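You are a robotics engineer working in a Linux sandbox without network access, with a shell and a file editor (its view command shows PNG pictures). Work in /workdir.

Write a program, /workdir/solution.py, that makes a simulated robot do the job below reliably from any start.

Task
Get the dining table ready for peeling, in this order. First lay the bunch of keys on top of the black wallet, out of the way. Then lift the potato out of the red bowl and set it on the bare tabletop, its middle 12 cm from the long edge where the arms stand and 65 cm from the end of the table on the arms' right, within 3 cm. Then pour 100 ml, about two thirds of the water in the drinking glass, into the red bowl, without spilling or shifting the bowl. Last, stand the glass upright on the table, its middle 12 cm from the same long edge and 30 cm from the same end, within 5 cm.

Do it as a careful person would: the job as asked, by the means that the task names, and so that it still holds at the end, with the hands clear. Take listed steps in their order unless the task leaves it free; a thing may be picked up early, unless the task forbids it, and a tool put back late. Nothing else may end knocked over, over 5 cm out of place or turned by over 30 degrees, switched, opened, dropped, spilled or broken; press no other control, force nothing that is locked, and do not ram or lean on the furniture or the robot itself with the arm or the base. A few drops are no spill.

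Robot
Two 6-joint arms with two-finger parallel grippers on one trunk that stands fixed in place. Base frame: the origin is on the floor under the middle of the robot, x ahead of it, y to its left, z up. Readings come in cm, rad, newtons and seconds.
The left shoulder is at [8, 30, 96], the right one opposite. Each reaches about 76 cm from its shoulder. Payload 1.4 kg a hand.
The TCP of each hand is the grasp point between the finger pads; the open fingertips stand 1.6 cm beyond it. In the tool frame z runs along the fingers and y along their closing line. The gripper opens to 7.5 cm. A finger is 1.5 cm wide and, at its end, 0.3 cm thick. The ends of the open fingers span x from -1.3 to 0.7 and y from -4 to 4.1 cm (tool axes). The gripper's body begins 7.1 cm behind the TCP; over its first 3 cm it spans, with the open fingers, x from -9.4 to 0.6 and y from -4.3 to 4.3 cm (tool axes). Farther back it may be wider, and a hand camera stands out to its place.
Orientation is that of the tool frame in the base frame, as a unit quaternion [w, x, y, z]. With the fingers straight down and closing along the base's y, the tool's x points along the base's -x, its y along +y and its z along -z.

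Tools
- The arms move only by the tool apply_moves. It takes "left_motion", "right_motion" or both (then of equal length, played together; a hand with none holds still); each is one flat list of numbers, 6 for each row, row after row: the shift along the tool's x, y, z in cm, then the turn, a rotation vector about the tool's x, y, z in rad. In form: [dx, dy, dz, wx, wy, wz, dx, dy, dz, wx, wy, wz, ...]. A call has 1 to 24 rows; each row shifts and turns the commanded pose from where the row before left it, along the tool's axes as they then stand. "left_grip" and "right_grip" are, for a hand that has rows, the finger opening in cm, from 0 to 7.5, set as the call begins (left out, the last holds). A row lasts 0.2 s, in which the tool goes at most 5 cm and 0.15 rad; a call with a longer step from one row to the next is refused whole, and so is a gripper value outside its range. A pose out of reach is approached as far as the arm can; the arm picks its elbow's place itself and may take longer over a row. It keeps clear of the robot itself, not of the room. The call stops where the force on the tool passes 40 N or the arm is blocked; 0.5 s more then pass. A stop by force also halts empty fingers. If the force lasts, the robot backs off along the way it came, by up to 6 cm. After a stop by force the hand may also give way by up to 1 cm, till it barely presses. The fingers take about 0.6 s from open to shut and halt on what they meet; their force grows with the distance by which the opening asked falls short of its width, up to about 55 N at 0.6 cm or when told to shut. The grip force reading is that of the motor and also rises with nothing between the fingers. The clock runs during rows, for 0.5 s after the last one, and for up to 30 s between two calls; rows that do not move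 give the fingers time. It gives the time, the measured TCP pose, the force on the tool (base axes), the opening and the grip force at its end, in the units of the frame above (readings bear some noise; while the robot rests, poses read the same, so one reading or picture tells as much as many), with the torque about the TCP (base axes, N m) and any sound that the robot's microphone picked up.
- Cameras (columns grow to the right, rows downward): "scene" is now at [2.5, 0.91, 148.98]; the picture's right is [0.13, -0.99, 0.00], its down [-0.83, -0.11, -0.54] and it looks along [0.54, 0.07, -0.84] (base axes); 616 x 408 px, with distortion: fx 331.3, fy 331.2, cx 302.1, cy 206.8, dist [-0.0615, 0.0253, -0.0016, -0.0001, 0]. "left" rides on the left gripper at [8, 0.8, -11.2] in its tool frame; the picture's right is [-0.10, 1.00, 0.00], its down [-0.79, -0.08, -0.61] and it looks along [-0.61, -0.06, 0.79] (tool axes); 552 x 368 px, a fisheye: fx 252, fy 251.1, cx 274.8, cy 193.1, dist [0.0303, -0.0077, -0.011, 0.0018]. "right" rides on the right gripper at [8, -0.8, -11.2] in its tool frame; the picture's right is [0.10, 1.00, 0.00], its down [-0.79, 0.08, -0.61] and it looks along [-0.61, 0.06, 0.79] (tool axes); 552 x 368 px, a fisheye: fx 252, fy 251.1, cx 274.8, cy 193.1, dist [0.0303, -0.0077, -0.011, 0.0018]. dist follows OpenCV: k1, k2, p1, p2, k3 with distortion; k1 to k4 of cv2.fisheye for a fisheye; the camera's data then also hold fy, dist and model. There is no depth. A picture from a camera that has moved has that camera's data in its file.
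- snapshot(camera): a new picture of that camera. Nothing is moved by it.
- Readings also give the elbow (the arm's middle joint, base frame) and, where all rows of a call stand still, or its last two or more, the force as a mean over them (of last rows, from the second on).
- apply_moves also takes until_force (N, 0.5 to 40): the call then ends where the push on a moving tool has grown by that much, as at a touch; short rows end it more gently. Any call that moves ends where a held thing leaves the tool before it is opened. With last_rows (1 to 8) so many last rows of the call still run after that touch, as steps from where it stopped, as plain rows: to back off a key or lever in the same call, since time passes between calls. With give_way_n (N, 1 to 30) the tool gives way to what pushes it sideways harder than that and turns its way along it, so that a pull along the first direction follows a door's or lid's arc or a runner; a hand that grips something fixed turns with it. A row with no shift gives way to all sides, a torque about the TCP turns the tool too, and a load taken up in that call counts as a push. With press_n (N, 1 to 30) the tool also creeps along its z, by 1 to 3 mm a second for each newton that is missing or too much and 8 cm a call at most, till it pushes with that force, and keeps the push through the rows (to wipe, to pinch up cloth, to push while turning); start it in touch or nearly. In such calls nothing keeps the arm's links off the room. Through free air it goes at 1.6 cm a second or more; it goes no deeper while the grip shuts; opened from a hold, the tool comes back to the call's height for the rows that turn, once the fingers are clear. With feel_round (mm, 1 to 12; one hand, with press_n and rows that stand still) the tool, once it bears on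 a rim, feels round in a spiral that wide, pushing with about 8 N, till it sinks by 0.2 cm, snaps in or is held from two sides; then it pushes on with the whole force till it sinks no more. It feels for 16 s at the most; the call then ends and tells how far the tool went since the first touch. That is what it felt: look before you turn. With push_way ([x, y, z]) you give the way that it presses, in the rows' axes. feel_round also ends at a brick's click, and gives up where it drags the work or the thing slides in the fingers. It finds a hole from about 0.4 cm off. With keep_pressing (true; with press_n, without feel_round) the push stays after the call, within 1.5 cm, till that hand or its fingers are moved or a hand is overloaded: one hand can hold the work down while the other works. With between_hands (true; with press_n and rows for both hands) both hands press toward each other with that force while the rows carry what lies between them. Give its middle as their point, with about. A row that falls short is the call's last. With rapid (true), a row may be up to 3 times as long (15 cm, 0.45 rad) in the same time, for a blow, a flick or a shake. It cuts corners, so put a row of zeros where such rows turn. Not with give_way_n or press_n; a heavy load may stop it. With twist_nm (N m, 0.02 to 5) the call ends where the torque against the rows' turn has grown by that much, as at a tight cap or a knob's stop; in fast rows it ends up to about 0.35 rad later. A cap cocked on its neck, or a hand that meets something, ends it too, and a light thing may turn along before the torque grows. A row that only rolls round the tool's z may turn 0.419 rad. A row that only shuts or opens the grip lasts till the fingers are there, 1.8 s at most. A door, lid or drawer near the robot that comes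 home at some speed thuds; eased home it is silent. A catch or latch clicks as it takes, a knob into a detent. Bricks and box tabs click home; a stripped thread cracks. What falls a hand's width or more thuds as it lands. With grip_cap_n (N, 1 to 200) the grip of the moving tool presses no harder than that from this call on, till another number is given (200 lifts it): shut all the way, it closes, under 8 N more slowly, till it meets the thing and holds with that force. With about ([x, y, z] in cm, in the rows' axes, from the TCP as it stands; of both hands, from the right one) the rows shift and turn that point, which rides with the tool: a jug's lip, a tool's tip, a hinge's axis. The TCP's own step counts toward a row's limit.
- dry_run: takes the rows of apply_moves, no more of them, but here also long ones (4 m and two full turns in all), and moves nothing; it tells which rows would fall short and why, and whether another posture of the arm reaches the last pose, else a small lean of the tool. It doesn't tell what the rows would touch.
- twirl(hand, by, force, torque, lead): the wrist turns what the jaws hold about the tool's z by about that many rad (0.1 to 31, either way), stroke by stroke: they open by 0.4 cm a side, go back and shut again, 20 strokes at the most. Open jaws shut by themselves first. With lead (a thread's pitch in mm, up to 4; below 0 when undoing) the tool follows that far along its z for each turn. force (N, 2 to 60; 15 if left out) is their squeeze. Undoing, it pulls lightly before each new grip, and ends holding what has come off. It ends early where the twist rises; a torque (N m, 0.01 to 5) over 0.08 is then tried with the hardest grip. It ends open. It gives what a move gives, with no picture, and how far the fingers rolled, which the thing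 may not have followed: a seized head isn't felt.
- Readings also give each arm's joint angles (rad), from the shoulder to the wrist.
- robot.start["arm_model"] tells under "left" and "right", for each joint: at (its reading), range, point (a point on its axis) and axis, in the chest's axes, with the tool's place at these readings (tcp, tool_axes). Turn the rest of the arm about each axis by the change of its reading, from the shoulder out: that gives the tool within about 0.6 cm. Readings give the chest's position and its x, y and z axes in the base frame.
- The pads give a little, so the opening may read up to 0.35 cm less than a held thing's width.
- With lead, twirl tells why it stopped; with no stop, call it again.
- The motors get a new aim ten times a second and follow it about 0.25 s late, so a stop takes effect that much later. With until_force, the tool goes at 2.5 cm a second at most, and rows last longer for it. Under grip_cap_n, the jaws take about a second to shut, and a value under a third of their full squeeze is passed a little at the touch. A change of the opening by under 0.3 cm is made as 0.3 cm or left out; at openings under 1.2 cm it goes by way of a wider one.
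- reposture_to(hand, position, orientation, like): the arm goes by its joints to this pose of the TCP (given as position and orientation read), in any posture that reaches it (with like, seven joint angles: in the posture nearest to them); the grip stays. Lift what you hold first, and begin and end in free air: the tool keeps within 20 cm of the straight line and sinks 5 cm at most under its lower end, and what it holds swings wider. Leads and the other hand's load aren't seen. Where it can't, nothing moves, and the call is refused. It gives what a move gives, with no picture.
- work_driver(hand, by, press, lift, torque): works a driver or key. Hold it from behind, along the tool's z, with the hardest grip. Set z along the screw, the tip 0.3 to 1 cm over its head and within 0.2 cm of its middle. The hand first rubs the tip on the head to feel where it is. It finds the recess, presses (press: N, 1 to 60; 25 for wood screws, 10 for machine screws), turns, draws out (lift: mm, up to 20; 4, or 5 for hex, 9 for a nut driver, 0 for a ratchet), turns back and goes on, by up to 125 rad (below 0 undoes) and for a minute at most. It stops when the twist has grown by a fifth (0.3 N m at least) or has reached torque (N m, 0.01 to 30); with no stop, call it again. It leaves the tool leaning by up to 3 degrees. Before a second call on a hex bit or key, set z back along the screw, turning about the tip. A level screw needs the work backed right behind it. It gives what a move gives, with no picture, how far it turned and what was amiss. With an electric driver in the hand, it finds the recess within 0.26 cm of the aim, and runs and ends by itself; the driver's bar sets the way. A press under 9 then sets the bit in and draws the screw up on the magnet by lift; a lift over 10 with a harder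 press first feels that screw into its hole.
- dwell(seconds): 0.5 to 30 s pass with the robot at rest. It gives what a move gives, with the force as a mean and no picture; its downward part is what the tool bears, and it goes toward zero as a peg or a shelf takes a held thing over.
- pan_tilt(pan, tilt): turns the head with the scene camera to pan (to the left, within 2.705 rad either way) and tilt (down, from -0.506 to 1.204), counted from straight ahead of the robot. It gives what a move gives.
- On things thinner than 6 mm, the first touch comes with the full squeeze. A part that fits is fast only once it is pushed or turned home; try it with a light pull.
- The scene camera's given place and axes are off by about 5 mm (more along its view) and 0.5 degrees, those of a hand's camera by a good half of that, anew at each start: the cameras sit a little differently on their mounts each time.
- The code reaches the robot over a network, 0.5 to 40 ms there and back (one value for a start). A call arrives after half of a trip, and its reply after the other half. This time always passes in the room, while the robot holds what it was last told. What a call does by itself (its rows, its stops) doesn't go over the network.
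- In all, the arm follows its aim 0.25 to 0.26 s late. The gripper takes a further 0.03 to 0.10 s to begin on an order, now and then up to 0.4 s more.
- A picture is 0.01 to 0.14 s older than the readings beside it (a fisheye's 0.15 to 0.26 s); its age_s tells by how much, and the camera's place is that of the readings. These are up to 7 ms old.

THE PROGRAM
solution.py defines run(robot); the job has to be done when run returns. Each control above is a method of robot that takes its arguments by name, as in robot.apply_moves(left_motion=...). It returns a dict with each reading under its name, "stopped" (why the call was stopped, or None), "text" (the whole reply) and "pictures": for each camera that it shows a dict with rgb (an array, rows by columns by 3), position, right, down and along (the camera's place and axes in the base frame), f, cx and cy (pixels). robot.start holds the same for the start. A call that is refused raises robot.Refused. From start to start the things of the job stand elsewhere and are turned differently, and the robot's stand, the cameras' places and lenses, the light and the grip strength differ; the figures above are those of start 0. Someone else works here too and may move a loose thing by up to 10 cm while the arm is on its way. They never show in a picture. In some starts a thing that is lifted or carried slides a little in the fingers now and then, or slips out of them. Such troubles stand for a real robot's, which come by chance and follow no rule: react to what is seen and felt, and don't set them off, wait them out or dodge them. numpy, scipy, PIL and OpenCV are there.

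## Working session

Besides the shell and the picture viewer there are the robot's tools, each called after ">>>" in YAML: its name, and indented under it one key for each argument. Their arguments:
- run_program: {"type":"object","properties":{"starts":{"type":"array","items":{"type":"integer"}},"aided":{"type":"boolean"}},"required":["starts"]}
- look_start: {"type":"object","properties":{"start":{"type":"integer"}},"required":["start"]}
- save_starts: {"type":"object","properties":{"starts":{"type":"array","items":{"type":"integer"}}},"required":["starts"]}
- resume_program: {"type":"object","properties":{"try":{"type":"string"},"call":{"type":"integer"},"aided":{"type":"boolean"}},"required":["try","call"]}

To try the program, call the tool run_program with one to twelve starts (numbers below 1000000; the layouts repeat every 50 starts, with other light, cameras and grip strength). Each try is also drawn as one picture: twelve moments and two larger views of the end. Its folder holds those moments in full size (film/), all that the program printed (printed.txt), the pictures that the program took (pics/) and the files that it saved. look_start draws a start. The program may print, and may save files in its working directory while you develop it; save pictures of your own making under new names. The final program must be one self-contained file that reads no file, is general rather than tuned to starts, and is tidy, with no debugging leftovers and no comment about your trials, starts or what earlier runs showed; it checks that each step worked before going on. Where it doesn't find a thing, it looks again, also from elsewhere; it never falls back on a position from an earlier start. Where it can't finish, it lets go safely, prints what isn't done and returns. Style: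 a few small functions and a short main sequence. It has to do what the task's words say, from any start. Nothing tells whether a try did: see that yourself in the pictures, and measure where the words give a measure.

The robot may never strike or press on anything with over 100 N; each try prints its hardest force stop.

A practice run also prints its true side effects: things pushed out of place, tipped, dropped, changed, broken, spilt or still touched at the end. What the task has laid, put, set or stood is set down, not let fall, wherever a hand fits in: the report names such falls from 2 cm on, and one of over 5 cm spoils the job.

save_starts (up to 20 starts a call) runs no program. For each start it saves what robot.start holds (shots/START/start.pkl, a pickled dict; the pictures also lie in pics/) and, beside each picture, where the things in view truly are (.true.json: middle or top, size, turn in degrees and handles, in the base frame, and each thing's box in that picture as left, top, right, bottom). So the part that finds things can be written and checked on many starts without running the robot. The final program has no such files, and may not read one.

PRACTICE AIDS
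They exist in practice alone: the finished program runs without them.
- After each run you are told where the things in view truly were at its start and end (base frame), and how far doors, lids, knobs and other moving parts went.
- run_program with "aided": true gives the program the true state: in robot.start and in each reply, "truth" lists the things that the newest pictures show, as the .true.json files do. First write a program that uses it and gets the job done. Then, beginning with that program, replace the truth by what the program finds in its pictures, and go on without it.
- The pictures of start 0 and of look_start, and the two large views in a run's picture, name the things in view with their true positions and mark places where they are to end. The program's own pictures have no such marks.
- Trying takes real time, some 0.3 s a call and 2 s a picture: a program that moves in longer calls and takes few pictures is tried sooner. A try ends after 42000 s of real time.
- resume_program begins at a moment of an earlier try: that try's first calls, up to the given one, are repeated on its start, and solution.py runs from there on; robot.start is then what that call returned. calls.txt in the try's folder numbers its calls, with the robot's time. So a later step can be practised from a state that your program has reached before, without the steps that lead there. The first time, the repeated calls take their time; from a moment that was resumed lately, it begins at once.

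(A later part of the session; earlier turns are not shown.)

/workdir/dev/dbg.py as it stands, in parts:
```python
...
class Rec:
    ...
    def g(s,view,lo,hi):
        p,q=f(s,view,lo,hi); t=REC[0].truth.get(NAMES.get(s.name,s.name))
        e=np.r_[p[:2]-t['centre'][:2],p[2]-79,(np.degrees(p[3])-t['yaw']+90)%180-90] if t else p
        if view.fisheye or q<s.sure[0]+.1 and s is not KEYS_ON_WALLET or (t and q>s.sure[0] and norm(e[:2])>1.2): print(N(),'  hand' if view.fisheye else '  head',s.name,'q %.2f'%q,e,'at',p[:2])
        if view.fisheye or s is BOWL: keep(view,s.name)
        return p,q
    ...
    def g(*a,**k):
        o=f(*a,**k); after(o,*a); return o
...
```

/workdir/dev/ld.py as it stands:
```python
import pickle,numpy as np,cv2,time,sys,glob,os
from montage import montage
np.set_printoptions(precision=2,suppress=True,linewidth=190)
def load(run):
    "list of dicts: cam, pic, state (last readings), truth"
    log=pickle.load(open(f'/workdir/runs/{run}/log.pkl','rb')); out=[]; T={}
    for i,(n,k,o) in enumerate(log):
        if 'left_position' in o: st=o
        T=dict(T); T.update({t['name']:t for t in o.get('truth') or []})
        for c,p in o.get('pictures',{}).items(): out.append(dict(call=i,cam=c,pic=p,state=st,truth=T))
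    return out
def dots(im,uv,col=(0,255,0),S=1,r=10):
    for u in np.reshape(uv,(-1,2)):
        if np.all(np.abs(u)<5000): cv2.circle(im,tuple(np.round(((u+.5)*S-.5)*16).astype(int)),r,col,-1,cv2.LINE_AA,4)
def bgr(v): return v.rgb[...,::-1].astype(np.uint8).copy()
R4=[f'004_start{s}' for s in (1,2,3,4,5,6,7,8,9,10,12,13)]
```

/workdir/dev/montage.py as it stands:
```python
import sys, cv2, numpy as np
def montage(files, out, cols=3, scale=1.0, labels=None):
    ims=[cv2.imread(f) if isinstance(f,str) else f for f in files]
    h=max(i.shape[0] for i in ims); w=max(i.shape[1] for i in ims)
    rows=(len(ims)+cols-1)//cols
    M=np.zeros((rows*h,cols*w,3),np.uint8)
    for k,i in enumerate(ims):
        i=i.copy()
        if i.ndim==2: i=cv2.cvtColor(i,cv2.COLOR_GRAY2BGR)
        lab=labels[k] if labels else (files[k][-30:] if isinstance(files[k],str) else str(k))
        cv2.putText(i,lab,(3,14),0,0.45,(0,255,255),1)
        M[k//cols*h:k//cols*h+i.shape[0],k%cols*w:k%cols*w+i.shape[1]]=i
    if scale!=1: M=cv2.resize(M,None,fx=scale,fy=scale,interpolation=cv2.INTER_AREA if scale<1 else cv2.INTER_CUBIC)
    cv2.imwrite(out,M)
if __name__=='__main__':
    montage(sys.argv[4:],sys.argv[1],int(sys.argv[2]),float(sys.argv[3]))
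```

```bash
cd /workdir/dev; python3 - <<'E'
from ld import *
log=pickle.load(open('/workdir/runs/022_start12/log.pkl','rb'))
for i in list(range(89,128)):
    n,k,o=log[i]
    if 'right_position' in o:
        m=np.reshape(k.get('right_motion',np.zeros(6)),(-1,6)); g=[t for t in o['truth'] if t['name']=='glass'][0]
        print(i,n[:5],len(m),np.round(m.sum(0),2),o['time'],o['right_position'],o['right_joint angles'],o['right_elbow'],o['right_contact_force'],g['centre'],g['tilt'])
print(log[97][2]['text']); print(log[98][2]['text']); print(log[108][2]['text']); print(log[0][2]['arm_model']['right'])
E
```

```text
89 apply 15 [-0.27 30.93 10.01 -0.35  0.01 -0.44] 149.9 [62.58, -32.96, 95.25] [-0.066, 0.752, 0.0, 0.998, 0.723, 1.538, 0.047] [26.01, -31.3, 115.32] [-4.8, -1.2, -1.7] [74.3, -34.9, 84.5] 0
90 apply 2 [ 1.56 -0.69  1.77  0.    0.01 -0.01] 150.9 [62.85, -33.25, 93.64] [-0.07, 0.759, 0.0, 1.051, 0.658, 1.539, 0.044] [26.11, -31.4, 115.21] [1.7, -1.0, 2.7] [74.3, -34.9, 84.5] 0
91 dwell 1 [0. 0. 0. 0. 0. 0.] 151.9 [62.85, -33.25, 93.61] [-0.07, 0.759, 0.0, 1.051, 0.658, 1.539, 0.044] [26.12, -31.39, 115.08] [-0.2, -0.2, 2.1] [74.3, -34.9, 84.5] 0
93 apply 5 [ 4.01 -1.19  8.75 -0.   -0.3   0.01] 153.8 [66.41, -34.28, 84.27] [-0.082, 0.822, 0.0, 1.504, -0.155, 1.539, 0.044] [27.28, -31.8, 114.0] [-1.0, 0.5, 2.9] [74.3, -34.9, 84.5] 0
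94 dwell 1 [0. 0. 0. 0. 0. 0.] 154.8 [66.41, -34.3, 84.27] [-0.082, 0.822, 0.0, 1.506, -0.155, 1.539, 0.044] [27.28, -31.8, 114.0] [-0.4, 1.1, 1.5] [74.3, -34.9, 84.5] 0
96 apply 2 [-0.04 -0.16  4.27 -0.01 -0.01 -0.  ] 156.0 [69.73, -34.62, 81.54] [-0.086, 0.995, 0.0, 1.299, -0.126, 1.531, 0.045] [30.12, -32.09, 110.4] [-10.8, 1.7, 0.7] [74.3, -34.9, 84.5] 0
97 apply 6 [-3.2   0.26  4.55  0.01 -0.01 -0.01] 157.8 [75.12, -34.92, 81.23] [-0.08, 1.285, 0.0, 0.721, 0.173, 1.545, 0.045] [33.19, -32.19, 103.39] [-4.5, -0.9, 2.2] [74.3, -34.9, 84.5] 0
98 apply 5 [0. 0. 0. 0. 0. 0.] 159.7 [76.74, -35.06, 83.74] [-0.082, 1.272, 0.0, 0.721, 0.086, 1.539, 0.042] [33.11, -32.21, 103.81] [9.3, -1.6, 0.4] [74.2, -34.9, 84.5] 1
99 apply 3 [-3.55  0.19 -1.73 -0.   -0.02 -0.  ] 161.0 [75.87, -34.93, 83.86] [-0.08, 1.279, 0.0, 0.648, 0.223, 1.539, 0.038] [33.2, -32.19, 103.59] [-1.0, -0.2, -2.1] [73.3, -34.9, 84.5] 0
100 apply 3 [-2.17 -0.4  -0.38  0.   -0.07  0.01] 162.2 [75.38, -35.19, 83.97] [-0.084, 1.234, 0.0, 0.737, 0.176, 1.539, 0.042] [32.8, -32.31, 104.69] [-4.6, 1.1, -3.5] [72.9, -34.9, 84.5] 0
101 apply 3 [-1.88  0.64  0.39 -0.01 -0.06 -0.01] 163.3 [76.15, -35.08, 84.82] [-0.082, 1.258, 0.0, 0.67, 0.194, 1.543, 0.045] [33.0, -32.22, 104.1] [4.8, 0.5, -2.0] [73.4, -35.0, 85.3] 1
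102 apply 2 [-2.09  0.28 -0.66 -0.01 -0.05 -0.01] 164.2 [76.33, -34.96, 84.9] [-0.082, 1.258, 0.0, 0.677, 0.176, 1.536, 0.04] [33.0, -32.22, 104.1] [-8.2, 0.6, -5.0] [73.6, -34.9, 85.5] 2
103 dwell 1 [0. 0. 0. 0. 0. 0.] 165.3 [76.34, -34.98, 85.0] [-0.082, 1.257, 0.0, 0.675, 0.176, 1.536, 0.042] [33.0, -32.22, 104.1] [3.4, -0.8, -5.3] [73.6, -34.9, 85.5] 2
105 apply 2 [-1.4   0.08 -0.8  -0.   -0.   -0.  ] 166.5 [76.54, -34.89, 87.35] [-0.08, 1.225, 0.0, 0.661, 0.199, 1.536, 0.042] [32.8, -32.12, 104.9] [11.5, -0.8, -5.8] [73.7, -34.9, 87.8] 3
106 apply 2 [ 2.35 -0.69  0.87  0.01  0.04  0.01] 167.6 [76.52, -35.29, 86.95] [-0.086, 1.244, 0.0, 0.628, 0.225, 1.534, 0.042] [32.91, -32.31, 104.5] [11.5, 0.6, -2.1] [73.7, -34.9, 87.4] 3
107 apply 2 [ 1.04  0.59  0.35 -0.    0.01 -0.01] 168.6 [76.27, -34.93, 85.77] [-0.08, 1.25, 0.0, 0.656, 0.211, 1.536, 0.042] [33.02, -32.18, 104.38] [-8.7, -1.2, -1.3] [73.4, -34.9, 86.3] 2
108 apply 9 [  4.76   3.9  -11.9   -0.12  -0.05  -0.06] 170.9 [64.91, -31.55, 88.68] [-0.059, 0.66, 0.0, 1.796, -0.503, 1.452, -0.003] [24.2, -31.12, 116.92] [1.0, -1.4, -2.2] [59.3, -31.6, 84.7] 4
109 dwell 1 [0. 0. 0. 0. 0. 0.] 171.9 [62.93, -31.43, 85.96] [-0.059, 0.66, 0.0, 1.826, -0.424, 1.449, -0.005] [24.2, -31.12, 116.92] [-7.0, -0.3, -4.0] [60.5, -31.6, 85.8] 4
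111 apply 6 [-3.15  2.81  7.17 -0.03  0.04 -0.  ] 174.0 [70.92, -27.89, 86.43] [0.005, 0.925, 0.0, 1.281, -0.115, 1.468, 0.009] [29.1, -29.89, 111.9] [-14.2, -1.0, -2.3] [69.2, -28.0, 87.1] 3
112 dwell 1 [0. 0. 0. 0. 0. 0.] 175.0 [70.99, -27.88, 86.54] [0.005, 0.925, 0.0, 1.278, -0.113, 1.468, 0.009] [29.1, -29.89, 111.9] [-6.9, -1.1, -3.2] [69.3, -28.0, 87.2] 3
114 apply 2 [-0.58  0.09 -0.74 -0.   -0.03 -0.  ] 176.2 [70.51, -27.84, 85.84] [0.005, 0.92, 0.0, 1.319, -0.148, 1.468, 0.014] [29.0, -29.91, 112.0] [5.8, -0.5, -4.2] [68.8, -28.0, 86.5] 3
115 dwell 1 [0. 0. 0. 0. 0. 0.] 177.2 [70.5, -27.83, 85.84] [0.005, 0.92, 0.0, 1.319, -0.148, 1.468, 0.014] [29.0, -29.91, 112.0] [4.6, -0.3, -4.6] [68.8, -28.0, 86.5] 3
117 apply 6 [-2.53 -7.86  4.43  0.15 -0.    0.07] 179.3 [76.12, -35.1, 87.57] [-0.086, 1.164, 0.0, 0.794, 0.103, 1.531, 0.047] [32.1, -32.19, 106.39] [5.8, 0.4, -2.6] [74.8, -34.9, 90.1] 7
118 dwell 1 [0. 0. 0. 0. 0. 0.] 180.4 [76.26, -35.11, 87.85] [-0.086, 1.164, 0.0, 0.789, 0.101, 1.531, 0.047] [32.19, -32.2, 106.39] [4.0, -0.6, -1.8] [74.1, -34.8, 88.5] 5
120 apply 2 [ 1.97 -0.16  0.61  0.    0.02 -0.02] 181.6 [75.73, -35.11, 85.72] [-0.086, 1.173, 0.0, 0.836, 0.072, 1.532, 0.038] [32.19, -32.19, 106.21] [6.9, -1.2, -1.5] [73.5, -34.9, 86.3] 4
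121 apply 2 [-0.75  0.1  -0.1   0.   -0.01  0.01] 182.6 [75.89, -35.06, 85.59] [-0.084, 1.192, 0.0, 0.798, 0.096, 1.536, 0.04] [32.4, -32.19, 105.81] [-19.2, 1.9, -2.5] [73.5, -34.9, 86.3] 3
122 apply 2 [-1.5  -0.16 -0.66 -0.   -0.03 -0.  ] 183.6 [75.92, -35.19, 85.88] [-0.086, 1.18, 0.0, 0.824, 0.07, 1.536, 0.04] [32.3, -32.2, 106.1] [3.5, 0.6, -3.7] [73.7, -34.9, 86.5] 4
123 apply 2 [ 2.13  0.02  0.92 -0.    0.02 -0.  ] 184.5 [76.17, -35.25, 86.07] [-0.086, 1.18, 0.0, 0.829, 0.045, 1.536, 0.04] [32.31, -32.31, 106.1] [-2.2, 0.2, -1.1] [73.9, -35.0, 86.8] 5
124 apply 2 [-2.33  0.12 -0.95 -0.   -0.02 -0.  ] 185.5 [75.89, -35.24, 85.69] [-0.086, 1.183, 0.0, 0.819, 0.075, 1.534, 0.04] [32.31, -32.29, 105.99] [3.5, 0.2, -5.8] [73.6, -35.0, 86.3] 4
125 apply 5 [0. 0. 0. 0. 0. 0.] 187.2 [77.18, -35.31, 89.35] [-0.086, 1.155, 0.0, 0.805, 0.021, 1.536, 0.037] [32.09, -32.19, 106.69] [1.0, 0.4, -1.5] [82.0, -37.6, 82.0] 87
126 apply 11 [ 5.93  0.06 -8.51 -0.   -0.    0.  ] 189.9 [67.46, -34.56, 87.86] [-0.087, 0.759, 0.0, 1.651, -0.456, 1.534, 0.038] [26.1, -31.71, 115.18] [7.6, -0.9, -3.1] [82.1, -37.0, 82.0] 88
127 apply 2 [0. 0. 0. 0. 0. 0.] 190.9 [67.45, -34.56, 87.83] [-0.087, 0.759, 0.0, 1.651, -0.456, 1.534, 0.038] [26.11, -31.7, 115.1] [4.3, 1.0, -2.0] [82.1, -37.0, 82.0] 88
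time: 157.8
left_position: [20.21, 67.0, 105.68]
left_orientation: [0.258, -0.538, 0.782, 0.179]
left_contact_force: [-0.2, 1.0, 0.2]
left_ft_torque: [0.01, 0.03, -0.01]
left_width: 7.5
left_gripper_force: 0.0
left_joint angles: [-1.203, 0.082, 0.0, 1.517, 0.904, 1.576, 0.002]
left_elbow: [7.49, 33.91, 122.29]
right_position: [75.12, -34.92, 81.23]
right_orientation: [0.463, 0.05, 0.885, 0.003]
right_contact_force: [-4.5, -0.9, 2.2]
right_ft_torque: [0.04, 0.1, 0.04]
right_width: 7.47
right_gripper_force: 0.0
right_joint angles: [-0.08, 1.285, 0.0, 0.721, 0.173, 1.545, 0.045]
right_elbow: [33.19, -32.19, 103.39]
right joints allow a turn about the tool's z of: [1.92, -2.094]
chest position: [0.0, 0.01, 96.0]
chest axes: [[1.0, 0.0, 0.0], [0.0, 1.0, 0.0], [0.0, 0.0, 1.0]]
head pan, tilt: [0.0, 0.85]
time: 159.7
left_position: [20.21, 66.99, 105.68]
left_orientation: [0.258, -0.538, 0.782, 0.179]
left_contact_force: [0.8, 1.5, 0.5]
left_mean force: [0.42, 0.82, 0.06]
left_ft_torque: [0.0, -0.01, -0.04]
left_width: 7.5
left_gripper_force: 0.1
left_joint angles: [-1.203, 0.082, 0.0, 1.517, 0.904, 1.576, 0.002]
left_elbow: [7.49, 33.91, 122.29]
right_position: [76.74, -35.06, 83.74]
right_orientation: [0.507, 0.044, 0.861, 0.004]
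right_contact_force: [9.3, -1.6, 0.4]
right_mean force: [10.42, -0.95, 1.14]
right_ft_torque: [-0.02, 0.12, 0.0]
right_width: 6.48
right_gripper_force: 32.6
right_joint angles: [-0.082, 1.272, 0.0, 0.721, 0.086, 1.539, 0.042]
right_elbow: [33.11, -32.21, 103.81]
right joints allow a turn about the tool's z of: [1.92, -2.094]
chest position: [0.0, 0.01, 96.0]
chest axes: [[1.0, 0.0, 0.0], [0.0, 1.0, 0.0], [0.0, 0.0, 1.0]]
head pan, tilt: [0.0, 0.85]
time: 170.9
left_position: [20.19, 66.98, 105.68]
left_orientation: [0.258, -0.538, 0.782, 0.179]
left_contact_force: [0.6, 1.2, 0.6]
left_ft_torque: [0.0, -0.03, 0.01]
left_width: 7.5
left_gripper_force: 0.1
left_joint angles: [-1.203, 0.082, 0.0, 1.517, 0.904, 1.576, 0.002]
left_elbow: [7.49, 33.91, 122.29]
right_position: [64.91, -31.55, 88.68]
right_orientation: [0.56, -0.01, 0.828, 0.032]
right_contact_force: [1.0, -1.4, -2.2]
right_ft_torque: [0.04, -0.06, 0.03]
right_width: 6.48
right_gripper_force: 32.2
right_joint angles: [-0.059, 0.66, 0.0, 1.796, -0.503, 1.452, -0.003]
right_elbow: [24.2, -31.12, 116.92]
right joints allow a turn about the tool's z of: [2.094, -1.92]
chest position: [0.0, 0.01, 96.0]
chest axes: [[1.0, 0.0, 0.0], [0.0, 1.0, 0.0], [0.0, 0.0, 1.0]]
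head pan, tilt: [0.0, 0.85]
{'at': [0.00279, 0.47752, 0.0, 1.60832, 1.0568, 1.56486, -0.00471], 'range': [[-2.58309, 3.01942], [-1.53589, 2.05949], [0.0, 0.0], [0.03491, 3.05433], [-1.53589, 1.53589], [0.03491, 3.10669], [-2.05949, 2.05949]], 'point': [[6.0, -30.0, -4.09], [8.0, -29.99, 0.0], [8.0, -29.99, 0.0], [20.13, -29.96, 23.45], [44.41, -29.89, 16.6], [48.35, -29.88, 9.2], [44.4, -29.87, 5.67]], 'axis': [[0.0, 0.0, 1.0], [-0.0028, 1.0, 0.0], [0.0, 0.0, 0.0], [-0.0028, 1.0, 0.0], [-0.0028, 1.0, 0.0], [-1.0, -0.0028, 0.0009], [-0.001, 0.0059, -1.0]], 'slides': [False, False, False, False, False, False, False], 'tcp': [39.99, -29.83, -7.42], 'tool_axes': [[-1.0, -0.0075, 0.0009], [-0.0075, 1.0, 0.0059], [-0.001, 0.0059, -1.0]]}
```

```bash
cd /workdir; ls; ls dev; wc -l dev/p*.py
```

```text
__pycache__
dev
pics
runs
shots
solution.py
start0
a1.py
a10.py
a11.py
a12.py
a13.py
a14.py
a15.py
a16.py
a17.py
a2.py
a3.py
a4.py
a5.py
a6.py
a7.py
a8.py
a9.py
b1.py
b2.py
b3.py
b4.py
b5.py
b6.py
b6c.py
b7.py
b8.py
b9.py
cam0.py
dbg.py
e1.py
e2.py
e3.py
e4.py
e5.py
e6.py
k1.py
kin.py
ld.py
lg.py
lib0.py
man.pkl
man.py
man2.py
mk.sh
montage.py
mv.py
o0
o1
obs.pkl
off.py
old_p1.py
p1_see.py
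p2_things.py
p3_arm.py
p4_job.py
pv.py
reg.pkl
sol.py
stop.py
t1.py
t2.py
t3.py
t4.py
t5.py
t6.py
t7.py
vw.py
  207 dev/p1_see.py
  194 dev/p2_things.py
  226 dev/p3_arm.py
  502 dev/p4_job.py
   10 dev/pv.py
 1139 total
```

```bash
cd /workdir/dev; cat p1_see.py
```

```text
"""Keys onto the wallet, potato onto the table, 100 ml into the bowl, glass back down.

Lengths are in cm, in the base frame. The head camera finds the table and the things on it.
The room's straight lines in the hand cameras show how far each arm's joint readings are off,
and the hand cameras then guide the fingers over the last stretch.
"""
import contextlib
import copy
import functools

import cv2
import numpy as np
from scipy.optimize import brentq, least_squares
from scipy.spatial.transform import Rotation

TOP = 79.0                                   # height of the tabletop
TABLE_DEPTH, TABLE_LENGTH, TABLE_THICK = 82.0, 140.0, 3.4
UP = np.array([0.0, 0.0, 1.0])
GREY = (1, 1, 1)                             # mixes of log red, green and blue


class Failed(Exception):
    """A step cannot be finished."""


# ---------------------------------------------------------------- geometry and search

def turn(vector):
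    return Rotation.from_rotvec(vector).as_matrix()


def turn_of(matrix):
    return Rotation.from_matrix(matrix).as_rotvec()


def norm(vector):
    return np.linalg.norm(vector, axis=-1)


def xyz(x, y, z):
    return np.stack(np.broadcast_arrays(x, y, z), -1).astype(float)


def circle(radius, angle, z):
    return xyz(radius * np.cos(angle), radius * np.sin(angle), z)


def grid(*axes):
    return np.stack(np.meshgrid(*axes, indexing="ij"), -1).reshape(-1, len(axes)).astype(float)


def best_of(score, candidates):
    """The candidate (a row) with the highest score."""
    parts = np.array_split(candidates, len(candidates) // 400 + 1)
    return candidates[np.concatenate([score(part) for part in parts]).argmax()]


def climb(score, guess, spread, rounds=20, count=200):
    """Maximise a vectorised score near a guess by the cross-entropy method."""
    random = np.random.default_rng(0)
    mean, cov = np.array(guess, float), np.diag(np.square(spread))
    for _ in range(rounds):
        tries = random.multivariate_normal(mean, cov, count)
        steps = tries[np.argsort(-score(tries))[:count // 8]] - mean
        mean, cov = mean + steps.mean(0), 0.3 * cov + 0.7 * steps.T @ steps / len(steps)
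    return mean, float(score(mean[None])[0])


# ---------------------------------------------------------------- pictures

def blur(image, sigma):
    return cv2.GaussianBlur(image, (0, 0), sigma)


def sample(image, pixels):
    """Bilinear look-up at any array of (column, row); zero outside the image."""
    flat = pixels.astype(np.float32).reshape(len(pixels), -1, 2)
    return cv2.remap(image, flat, None, cv2.INTER_LINEAR).reshape(pixels.shape[:-1] + image.shape[2:])


class View:
    """A picture, its camera, and a mask of the pixels that show the room."""

    def __init__(self, picture):
        self.rgb = picture["rgb"].astype(np.float32)
        self.place = np.array(picture["position"], float)
        self.axes = turn(turn_of(np.transpose([picture[k] for k in ("right", "down", "along")])))
        self.focal = np.float32([picture["f"], picture.get("fy", picture["f"])])
        self.centre = np.float32([picture["cx"], picture["cy"]])
        self.dist = np.float32(picture.get("dist", np.zeros(5)))
        self.fisheye = picture.get("model") == "fisheye"
        self.unmask()

    def unmask(self):
        self.clear = np.zeros(self.rgb.shape[:2], np.float32)
        self.clear[3:-3, 3:-3] = 1
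        if self.fisheye:
            rows, columns = np.indices(self.clear.shape)
            self.clear[np.hypot(columns - self.centre[0], rows - self.centre[1]) > 1.05 * self.focal[0]] = 0

    def project(self, points):
        x, y, z = np.moveaxis(np.float32(points - self.place) @ np.float32(self.axes), -1, 0)
        k = self.dist
        if self.fisheye:
            r = np.sqrt(x * x + y * y) + 1e-6
            angle = np.arctan2(r, z)
            a2 = np.minimum(angle * angle, 2)
            scale = angle * (1 + a2 * (k[0] + a2 * (k[1] + a2 * (k[2] + a2 * k[3])))) / r
            u, v = x * scale, y * scale
        else:
            x, y = x / np.maximum(z, 1), y / np.maximum(z, 1)
            r2 = np.minimum(x * x + y * y, 3)
            scale = 1 + r2 * (k[0] + r2 * (k[1] + r2 * k[4]))
            u = x * scale + 2 * k[2] * x * y + k[3] * (r2 + 2 * x * x)
            v = y * scale + 2 * k[3] * x * y + k[2] * (r2 + 2 * y * y)
        return np.stack([u * self.focal[0] + self.centre[0], v * self.focal[1] + self.centre[1]], -1)

    def rays(self, pixels):
        lens = np.array([[self.focal[0], 0, self.centre[0]], [0, self.focal[1], self.centre[1]], [0, 0, 1]], float)
        undistort = cv2.fisheye.undistortPoints if self.fisheye else cv2.undistortPoints
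        rays = xyz(*undistort(pixels[:, None].astype(float), lens, self.dist.astype(float))[:, 0].T, 1)
        return rays / norm(rays)[:, None] @ self.axes.T

    def hide(self, points, margin=0):
        """Mask out a convex body."""
        ahead = points[(points - self.place) @ self.axes[:, 2] > 0.5]
        if len(ahead) > 2:
            hull = cv2.convexHull(np.int32(self.project(ahead)))
            cv2.fillConvexPoly(self.clear, hull, 0)
            cv2.polylines(self.clear, [hull], True, 0, 2 * margin + 1)

    def slopes(self, mix, sigma):
        """Gradient of a mix of the log colours, squashed so that faint and strong edges count alike."""
        slope = np.dstack(np.gradient(blur(np.log(self.rgb + 15) @ np.float32(mix), sigma))[::-1])
        size = norm(slope)
        return slope * (self.clear / (size + 3 * np.median(size[self.clear > 0]) + 1e-4))[..., None]

    def edge(self, slopes, line):
        """Gradient across (toward the left as one goes) and along each piece of a line in space."""
        pixels = self.project(line)
        way = np.diff(pixels, axis=-2)
        dx, dy = np.moveaxis(way, -1, 0) / (np.sqrt(way[..., 0] ** 2 + way[..., 1] ** 2) + 1e-6)
        gx, gy = np.moveaxis(sample(slopes, pixels[..., 1:, :] - way / 2), -1, 0)
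        return gx * dy - gy * dx, gx * dx + gy * dy


def edge_points(view):
    """For each edge pixel its ray, the normal of the plane through it and the camera, and a weight."""
    slope = np.dstack(np.gradient(blur(np.sqrt(view.rgb.mean(2) + 20), 1.1))[::-1])
    size = norm(slope) + 1e-6
    way, pixels = slope / size[..., None], np.dstack(np.indices(size.shape)[::-1])
    before, after = sample(size, pixels - way), sample(size, pixels + way)
    faint = np.percentile(size[view.clear > 0], 40)
    crest = (view.clear > 0) & (size > faint) & (size > before) & (size > after)
    way, before, after, size = way[crest], before[crest], after[crest], size[crest]
    pixels = pixels[crest] + way * ((before - after) / (before + after - 2 * size) / 2)[:, None]
    rays = view.rays(pixels)
    normals = np.cross(rays, view.rays(pixels + way[:, ::-1] * [1, -1]))
    return rays, normals / norm(normals)[:, None], np.minimum(size / faint / 5, 1)


def line_sharpness(rays, normals, weights, axis, angles, width):
    """How well the edges gather into lines along one axis, for small turns about the other two."""
    b, c = (axis + 1) % 3, (axis + 2) % 3
    off_axis = 1 - rays[:, axis] ** 2
    use = (abs(normals[:, axis]) < 0.27 * np.sqrt(off_axis)) & (off_axis > 0.1)
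    rays, normals, weights, off_axis = rays[use], normals[use], weights[use], off_axis[use]
    rising = normals[:, c] * rays[:, b] > normals[:, b] * rays[:, c]
    drift = grid(angles, angles) @ (rays[:, [b, c]].T * rays[:, axis] / off_axis)
    count = int(16 / width)
    spot = (np.arctan2(rays[:, c], rays[:, b]) - drift + 4 + 8 * rising) / width
    low = spot.astype(int) + count * np.arange(len(spot))[:, None]
    votes = sum(np.bincount((low + k).ravel(), (weights * share).ravel(), count * len(spot))
                for k, share in ((0, 1 - spot % 1), (1, spot % 1)))
    votes = np.float32(votes).reshape(len(spot), count)
    peaks = np.maximum(cv2.GaussianBlur(votes, (7, 1), 1) - cv2.blur(votes, (15, 1)), 0)
    return np.moveaxis(np.square(peaks).sum(1).reshape(1, len(angles), -1), [0, 1, 2], [axis, b, c])


def true_axes(view, reach):
    """The camera's axes, turned by up to about reach degrees till the room's lines run true."""
    rays, normals, weights = edge_points(view)
    into_room = np.eye(3)
    for step, count in ((1.25, reach // 1.25), (0.4, 4), (0.1, 4)):
        angles, width = np.radians(step * np.arange(-count, count + 1)), np.radians(max(0.14, step / 4))
        total = sum(line_sharpness(rays @ into_room.T, normals @ into_room.T, weights, axis, angles, width)
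                    for axis in range(3))
        into_room = turn(angles[list(np.unravel_index(total.argmax(), total.shape))]) @ into_room
    return into_room @ view.axes


def find_table(views):
    """The near right corner of the tabletop, by its outline and the joint across its middle, and the fit."""
    deep, long = TABLE_DEPTH, TABLE_LENGTH
    ends = [((0, 8, z), (0, long - 8, z)) for z in (0, -TABLE_THICK)] + [((deep, 2, 0), (deep, long - 2, 0))]
    ends += [((8, y, 0), (deep, y, 0)) for y in (0, long / 2 - 0.4, long / 2 + 0.4, long)]
    lines = np.array([np.linspace(a, b, 50) for a, b in ends])

    def score(corners, slopes):
        edges = [view.edge(slope, lines + corners[:, None, None]) for view, slope in zip(views, slopes)]
        fit = np.mean([(abs(across) - abs(along)).mean((1, 2)) for across, along in edges], 0)
        return fit - 0.015 * (corners[:, 2] - TOP) ** 2

    coarse, fine = [[view.slopes(GREY, sigma) for view in views] for sigma in (2.0, 1.0)]
    corner = best_of(lambda c: score(c, coarse), grid(np.arange(30, 75), np.arange(-100, -40), [TOP]))
    near = grid(np.arange(-3, 3.1, 0.3), np.arange(-1.5, 1.6, 0.3), np.arange(-2, 2.1, 0.4))
    return climb(lambda c: score(c, fine), best_of(lambda c: score(c, fine), corner + near), [0.2] * 3, 10)
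```

```bash
cd /workdir/dev; cat p2_things.py
```

```text
# ---------------------------------------------------------------- the things

WOOD, STEEL, BLACK, RED = (140, 100, 78), (130, 128, 124), (42, 42, 42), (140, 30, 28)
BLUE, BRASS, PEEL = (65, 85, 150), (145, 115, 50), (150, 115, 62)


def tints(rgb):
    """Brightness, red over green and green over blue, all as logarithms."""
    return np.log(np.float32(rgb) + 15) @ np.float32([[0.12, 1, 0], [0.12, -1, 1], [0.12, 0, -1]])


class Sketch:
    """A low thing, found by its colours as seen from above. A pose is (x, y, z, yaw)."""

    def __init__(self, name, paint, ground, level, radius, height, sure, step=0.4):
        self.name, self.level, self.radius, self.height = name, TOP + level, radius, height
        self.step, self.yaws, self.sure = step, np.radians(np.arange(0, 360, 22.5)), sure
        x, y = np.mgrid[-9:9:0.05, -9:9:0.05]
        image = np.full(x.shape + (3,), ground, np.float32)
        for inside, colour in paint(x, y):
            image[inside] = colour
        near = cv2.distanceTransform(np.uint8((image == ground).all(2)), cv2.DIST_L2, 3) * 0.05 < 3 * step
        every = (slice(None, None, round(step / 0.05)),) * 2
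        self.points = xyz(x, y, 0)[every][near[every]]
        self.tints = tints(blur(image, 0.5 * step / 0.05))[every][near[every]]

    def likeness(self, view, image, poses):
        """Correlation with the picture for each pose."""
        points = poses[:, None, :3] + self.points @ turn(-poses[:, 3:] * UP)
        seen = sample(image, view.project(points))
        weight, seen = seen[..., 3:], seen[..., :3]
        total = weight.sum(1, keepdims=True) + 1e-6
        a, b = [t - (t * weight).sum(1, keepdims=True) / total for t in (seen, self.tints[None])]
        ab, aa, bb = [((t * weight).sum(1, keepdims=True) / total).sum((1, 2)) for t in (a * b, a * a, b * b)]
        return ab / np.sqrt((aa + 0.002) * (bb + 0.002)) * np.minimum(1, 1.3 * weight.mean((1, 2)))

    def find(self, view, low, high):
        """The best pose between two corners (x, y), and its likeness."""
        per_cm = view.focal[0] / norm(xyz(*(low + high) / 2, TOP) - view.place)
        coarse, fine = [np.dstack([tints(blur(view.rgb, max(0.5, k * self.step * per_cm))), view.clear])
                        for k in (0.6, 0.3)]
        xs, ys = [np.arange(a, b, 2 * self.step) for a, b in zip(low, high)]
        pose = best_of(lambda p: self.likeness(view, coarse, p), grid(xs, ys, [self.level], self.yaws))
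        return climb(lambda p: self.likeness(view, fine, p) - 0.02 * (p[:, 2] - self.level) ** 2,
                     pose, [self.step, self.step, 0.3, 0.15])


def paint_keys(x, y):
    """Three keys fanned out from a ring; the middle one points along x."""
    ring = np.hypot(x + 2.3, y)
    layers = [(abs(ring - 1.15) < 0.12, STEEL)]
    for angle, head, blade in ((-0.56, BLUE, STEEL), (0, STEEL, BRASS), (0.56, BLACK, STEEL)):
        along = (x + 2.3) * np.cos(angle) + y * np.sin(angle)
        aside = y * np.cos(angle) - (x + 2.3) * np.sin(angle)
        layers += [((abs(along - 4.2) < 1.45) & (abs(aside) < 0.42), blade),
                   ((along - 1.85) ** 4 + aside ** 4 < 1.15 ** 4, head)]
    return layers


class Solid:
    """A thing found by its cues: lines inside which a mix of the log colours is higher. A pose is (x, y, z, yaw)."""

    def __init__(self, name, cues, radius, height, rough, turns, sure):
        self.name, self.cues, self.radius, self.height = name, cues, radius, height
        self.rough, self.yaws, self.sure = rough, np.radians(np.arange(0, turns, 22.5)), sure

    def matcher(self, view, sigma):
        """A function that scores feet and axes of the thing against a view, blurred by so many pixels."""
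        slopes = [view.slopes(mix, sigma) for mix, _ in self.cues]

        def match(feet, axes):
            eye = np.einsum("nji,nj->ni", axes, view.place - feet)
            lines = {line: feet[:, None] + line(eye) @ axes.transpose(0, 2, 1) for _, line in self.cues}
            return np.mean([view.edge(slope, lines[line])[0].mean(1)
                            for slope, (_, line) in zip(slopes, self.cues)], 0)
        return match

    def standing(self, view, sigma):
        """A function that scores poses on the table."""
        match = self.matcher(view, sigma)
        return lambda poses: match(poses[:, :3], turn(poses[:, 3:4] * UP)) - 0.03 * (poses[:, 2] - TOP) ** 2

    def find(self, view, low, high):
        """The best pose (of the foot's middle) between two corners (x, y), and its score."""
        per_cm = view.focal[0] / norm(xyz(*(low + high) / 2, TOP) - view.place)
        step = 0.4 if len(self.yaws) == 1 and view.fisheye else 0.8
        xs, ys = [np.arange(a, b, step) for a, b in zip(low, high)]
        coarse = self.standing(view, max(1.5, 0.45 * step * per_cm))
        pose = climb(coarse, best_of(coarse, grid(xs, ys, [TOP], self.yaws)), [0.4, 0.4, 0.3, 0.15], 10)[0]
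        return climb(self.standing(view, max(1.0, self.rough * per_cm)), pose, [0.15, 0.15, 0.15, 0.05], 12)


def vessel(heights, radii):
    """The outline of a round vessel. Outlines run anticlockwise, for eyes given in the thing's own frame."""
    z = np.linspace(heights[0], heights[-1], 16)
    r = np.interp(z, heights, radii)

    def outline(eye):
        away, bearing = np.hypot(eye[:, :1], eye[:, 1:2]), np.arctan2(eye[:, 1:2], eye[:, :1])
        side = np.arccos(np.clip((r + np.gradient(r, z) * (eye[:, 2:] - z)) / away, -1, 1))
        sweep = np.linspace(0, 1, 16)[1:-1]
        rim = side[:, -1:] + sweep * (2 * np.pi * (eye[:, 2:] > z[-1]) - 2 * side[:, -1:])
        return np.concatenate([circle(r, bearing + side, z), circle(r[-1], bearing + rim, z[-1]),
                               circle(r, bearing - side, z)[:, ::-1]], 1)
    return outline


def box(length, width, height):
    corners = xyz([1, -1, -1, 1], [1, 1, -1, -1], 0) * [length / 2, width / 2, 0]
    sides = np.linspace(corners, np.roll(corners, -1, 0), 12, axis=1)[:, 1:-1]
    middles = sides.mean(1)

    def outline(eye):
        far = eye @ middles.T < np.square(middles).sum(1)
        return (sides + far[..., None, None] * height * UP).reshape(len(eye), -1, 3)
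    return outline


def egg(length, width, height):
    half, angles = np.array([length, width, height]) / 2, np.linspace(0, 2 * np.pi, 33)[:, None]

    def outline(eye):
        eye = (eye / half - UP)[:, None]
        away, aside = norm(eye)[..., None], np.cross(UP, eye)
        aside /= norm(aside)[..., None]
        ring = np.cos(angles) * aside + np.sin(angles) * np.cross(eye / away, aside)
        return (eye / away ** 2 + np.sqrt(np.maximum(1 - away ** -2, 0)) * ring + UP) * half
    return outline


def bore(height):
    """The glass's inner radius."""
    return 2.51 + 0.0514 * height


def water_floor(eye):
    """The near edge of the water's underside."""
    return circle(bore(GLASS_FLOOR), np.arctan2(eye[:, 1:2], eye[:, :1]) + np.linspace(-1.2, 1.2, 16), GLASS_FLOOR)


GLASS_FLOOR, GLASS_WALL = 0.85, vessel((0.3, 11), (2.82, 3.37))
WATER = (-1, 0.5, 0.5)                       # the colour mix that water raises

KEYS = Sketch("keys", paint_keys, WOOD, level=0.4, radius=3.7, height=0.7, sure=(0.5, 0.5))
KEYS_ON_WALLET = Sketch("keys", paint_keys, BLACK, level=2.2, radius=3.7, height=0.7, sure=(0.5, 0.5))
WALLET = Solid("wallet", [((-1.5, 0, 1), box(11, 9.2, 1.8))],
               radius=6.5, height=1.8, rough=0.18, turns=180, sure=(0.66, 0.38))
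POTATO = Solid("potato", [((-0.2, 1.4, -1), egg(8.2, 5.5, 4.4))],
               radius=4.2, height=4.4, rough=0.15, turns=180, sure=(0.55, 0.5))
BOWL = Solid("bowl", [((1, -0.6, -0.4), vessel((1.5, 3, 4.5, 5.9), (5.5, 6.35, 7.05, 7.48)))],
             radius=7.5, height=5.9, rough=0.07, turns=1, sure=(0.65, 0.5))
GLASS = Solid("glass", [((-1, 0, 0), GLASS_WALL), ((-1.3, 2, -1), GLASS_WALL), (WATER, water_floor)],
              radius=3.4, height=11, rough=0.08, turns=1, sure=(0.36, 0.36))


# ---------------------------------------------------------------- the water

def water_level(view, pose):
    """The height of the water's surface over the standing glass's foot, and how clearly it shows."""
    glass, slopes = GLASS.standing(view, 1.0), view.slopes(WATER, 1.0)

    def surface(fits):
        ring = circle(bore(fits[:, 4:]), np.linspace(0, 2 * np.pi, 40), fits[:, 4:])
        return view.edge(slopes, fits[:, None, :3] + ring)[0].mean(1)

    fit = best_of(surface, grid(*pose[:, None], np.arange(1.8, 10, 0.05)))
    fit = climb(lambda fits: 3 * glass(fits) + surface(fits), fit, [0.2, 0.2, 0.2, 0.01, 0.15])[0]
    return fit[4], surface(fit[None])[0]


def held_glass(view, foot, axes):
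    """How far the glass has slid in the fingers from a pose, along its own axes, and how well that fits."""
    def scorer(sigma):
        match = GLASS.matcher(view, sigma)
        return lambda slides: (match(foot + slides @ axes.T, np.tile(axes, (len(slides), 1, 1)))
                               - np.square(slides / [6, 2, 30]).sum(1))

    slide = best_of(scorer(3.5), grid(np.arange(-2, 2.1, 0.5), [0], np.arange(-5, 2, 0.25)))
    return climb(scorer(1.8), slide, [0.4, 0.15, 0.25])


def water_held(level, tilt=0.0):
    """The ml in the glass under a surface that meets its low side at that level."""
    edges = np.linspace(GLASS_FLOOR, level, 201)
    heights = (edges[1:] + edges[:-1]) / 2
    dry = np.clip((bore(level) - (level - heights) / np.tan(tilt + 1e-6)) / bore(heights), -1, 1)
    return np.diff(edges) @ (bore(heights) ** 2 * (np.arccos(dry) - dry * np.sqrt(1 - dry * dry)))


def tilt_to_keep(water):
    """The tilt at which so many ml stay in the glass."""
    return brentq(lambda tilt: water_held(GLASS.height, tilt) - max(water, 1), 0, np.pi / 2)
```

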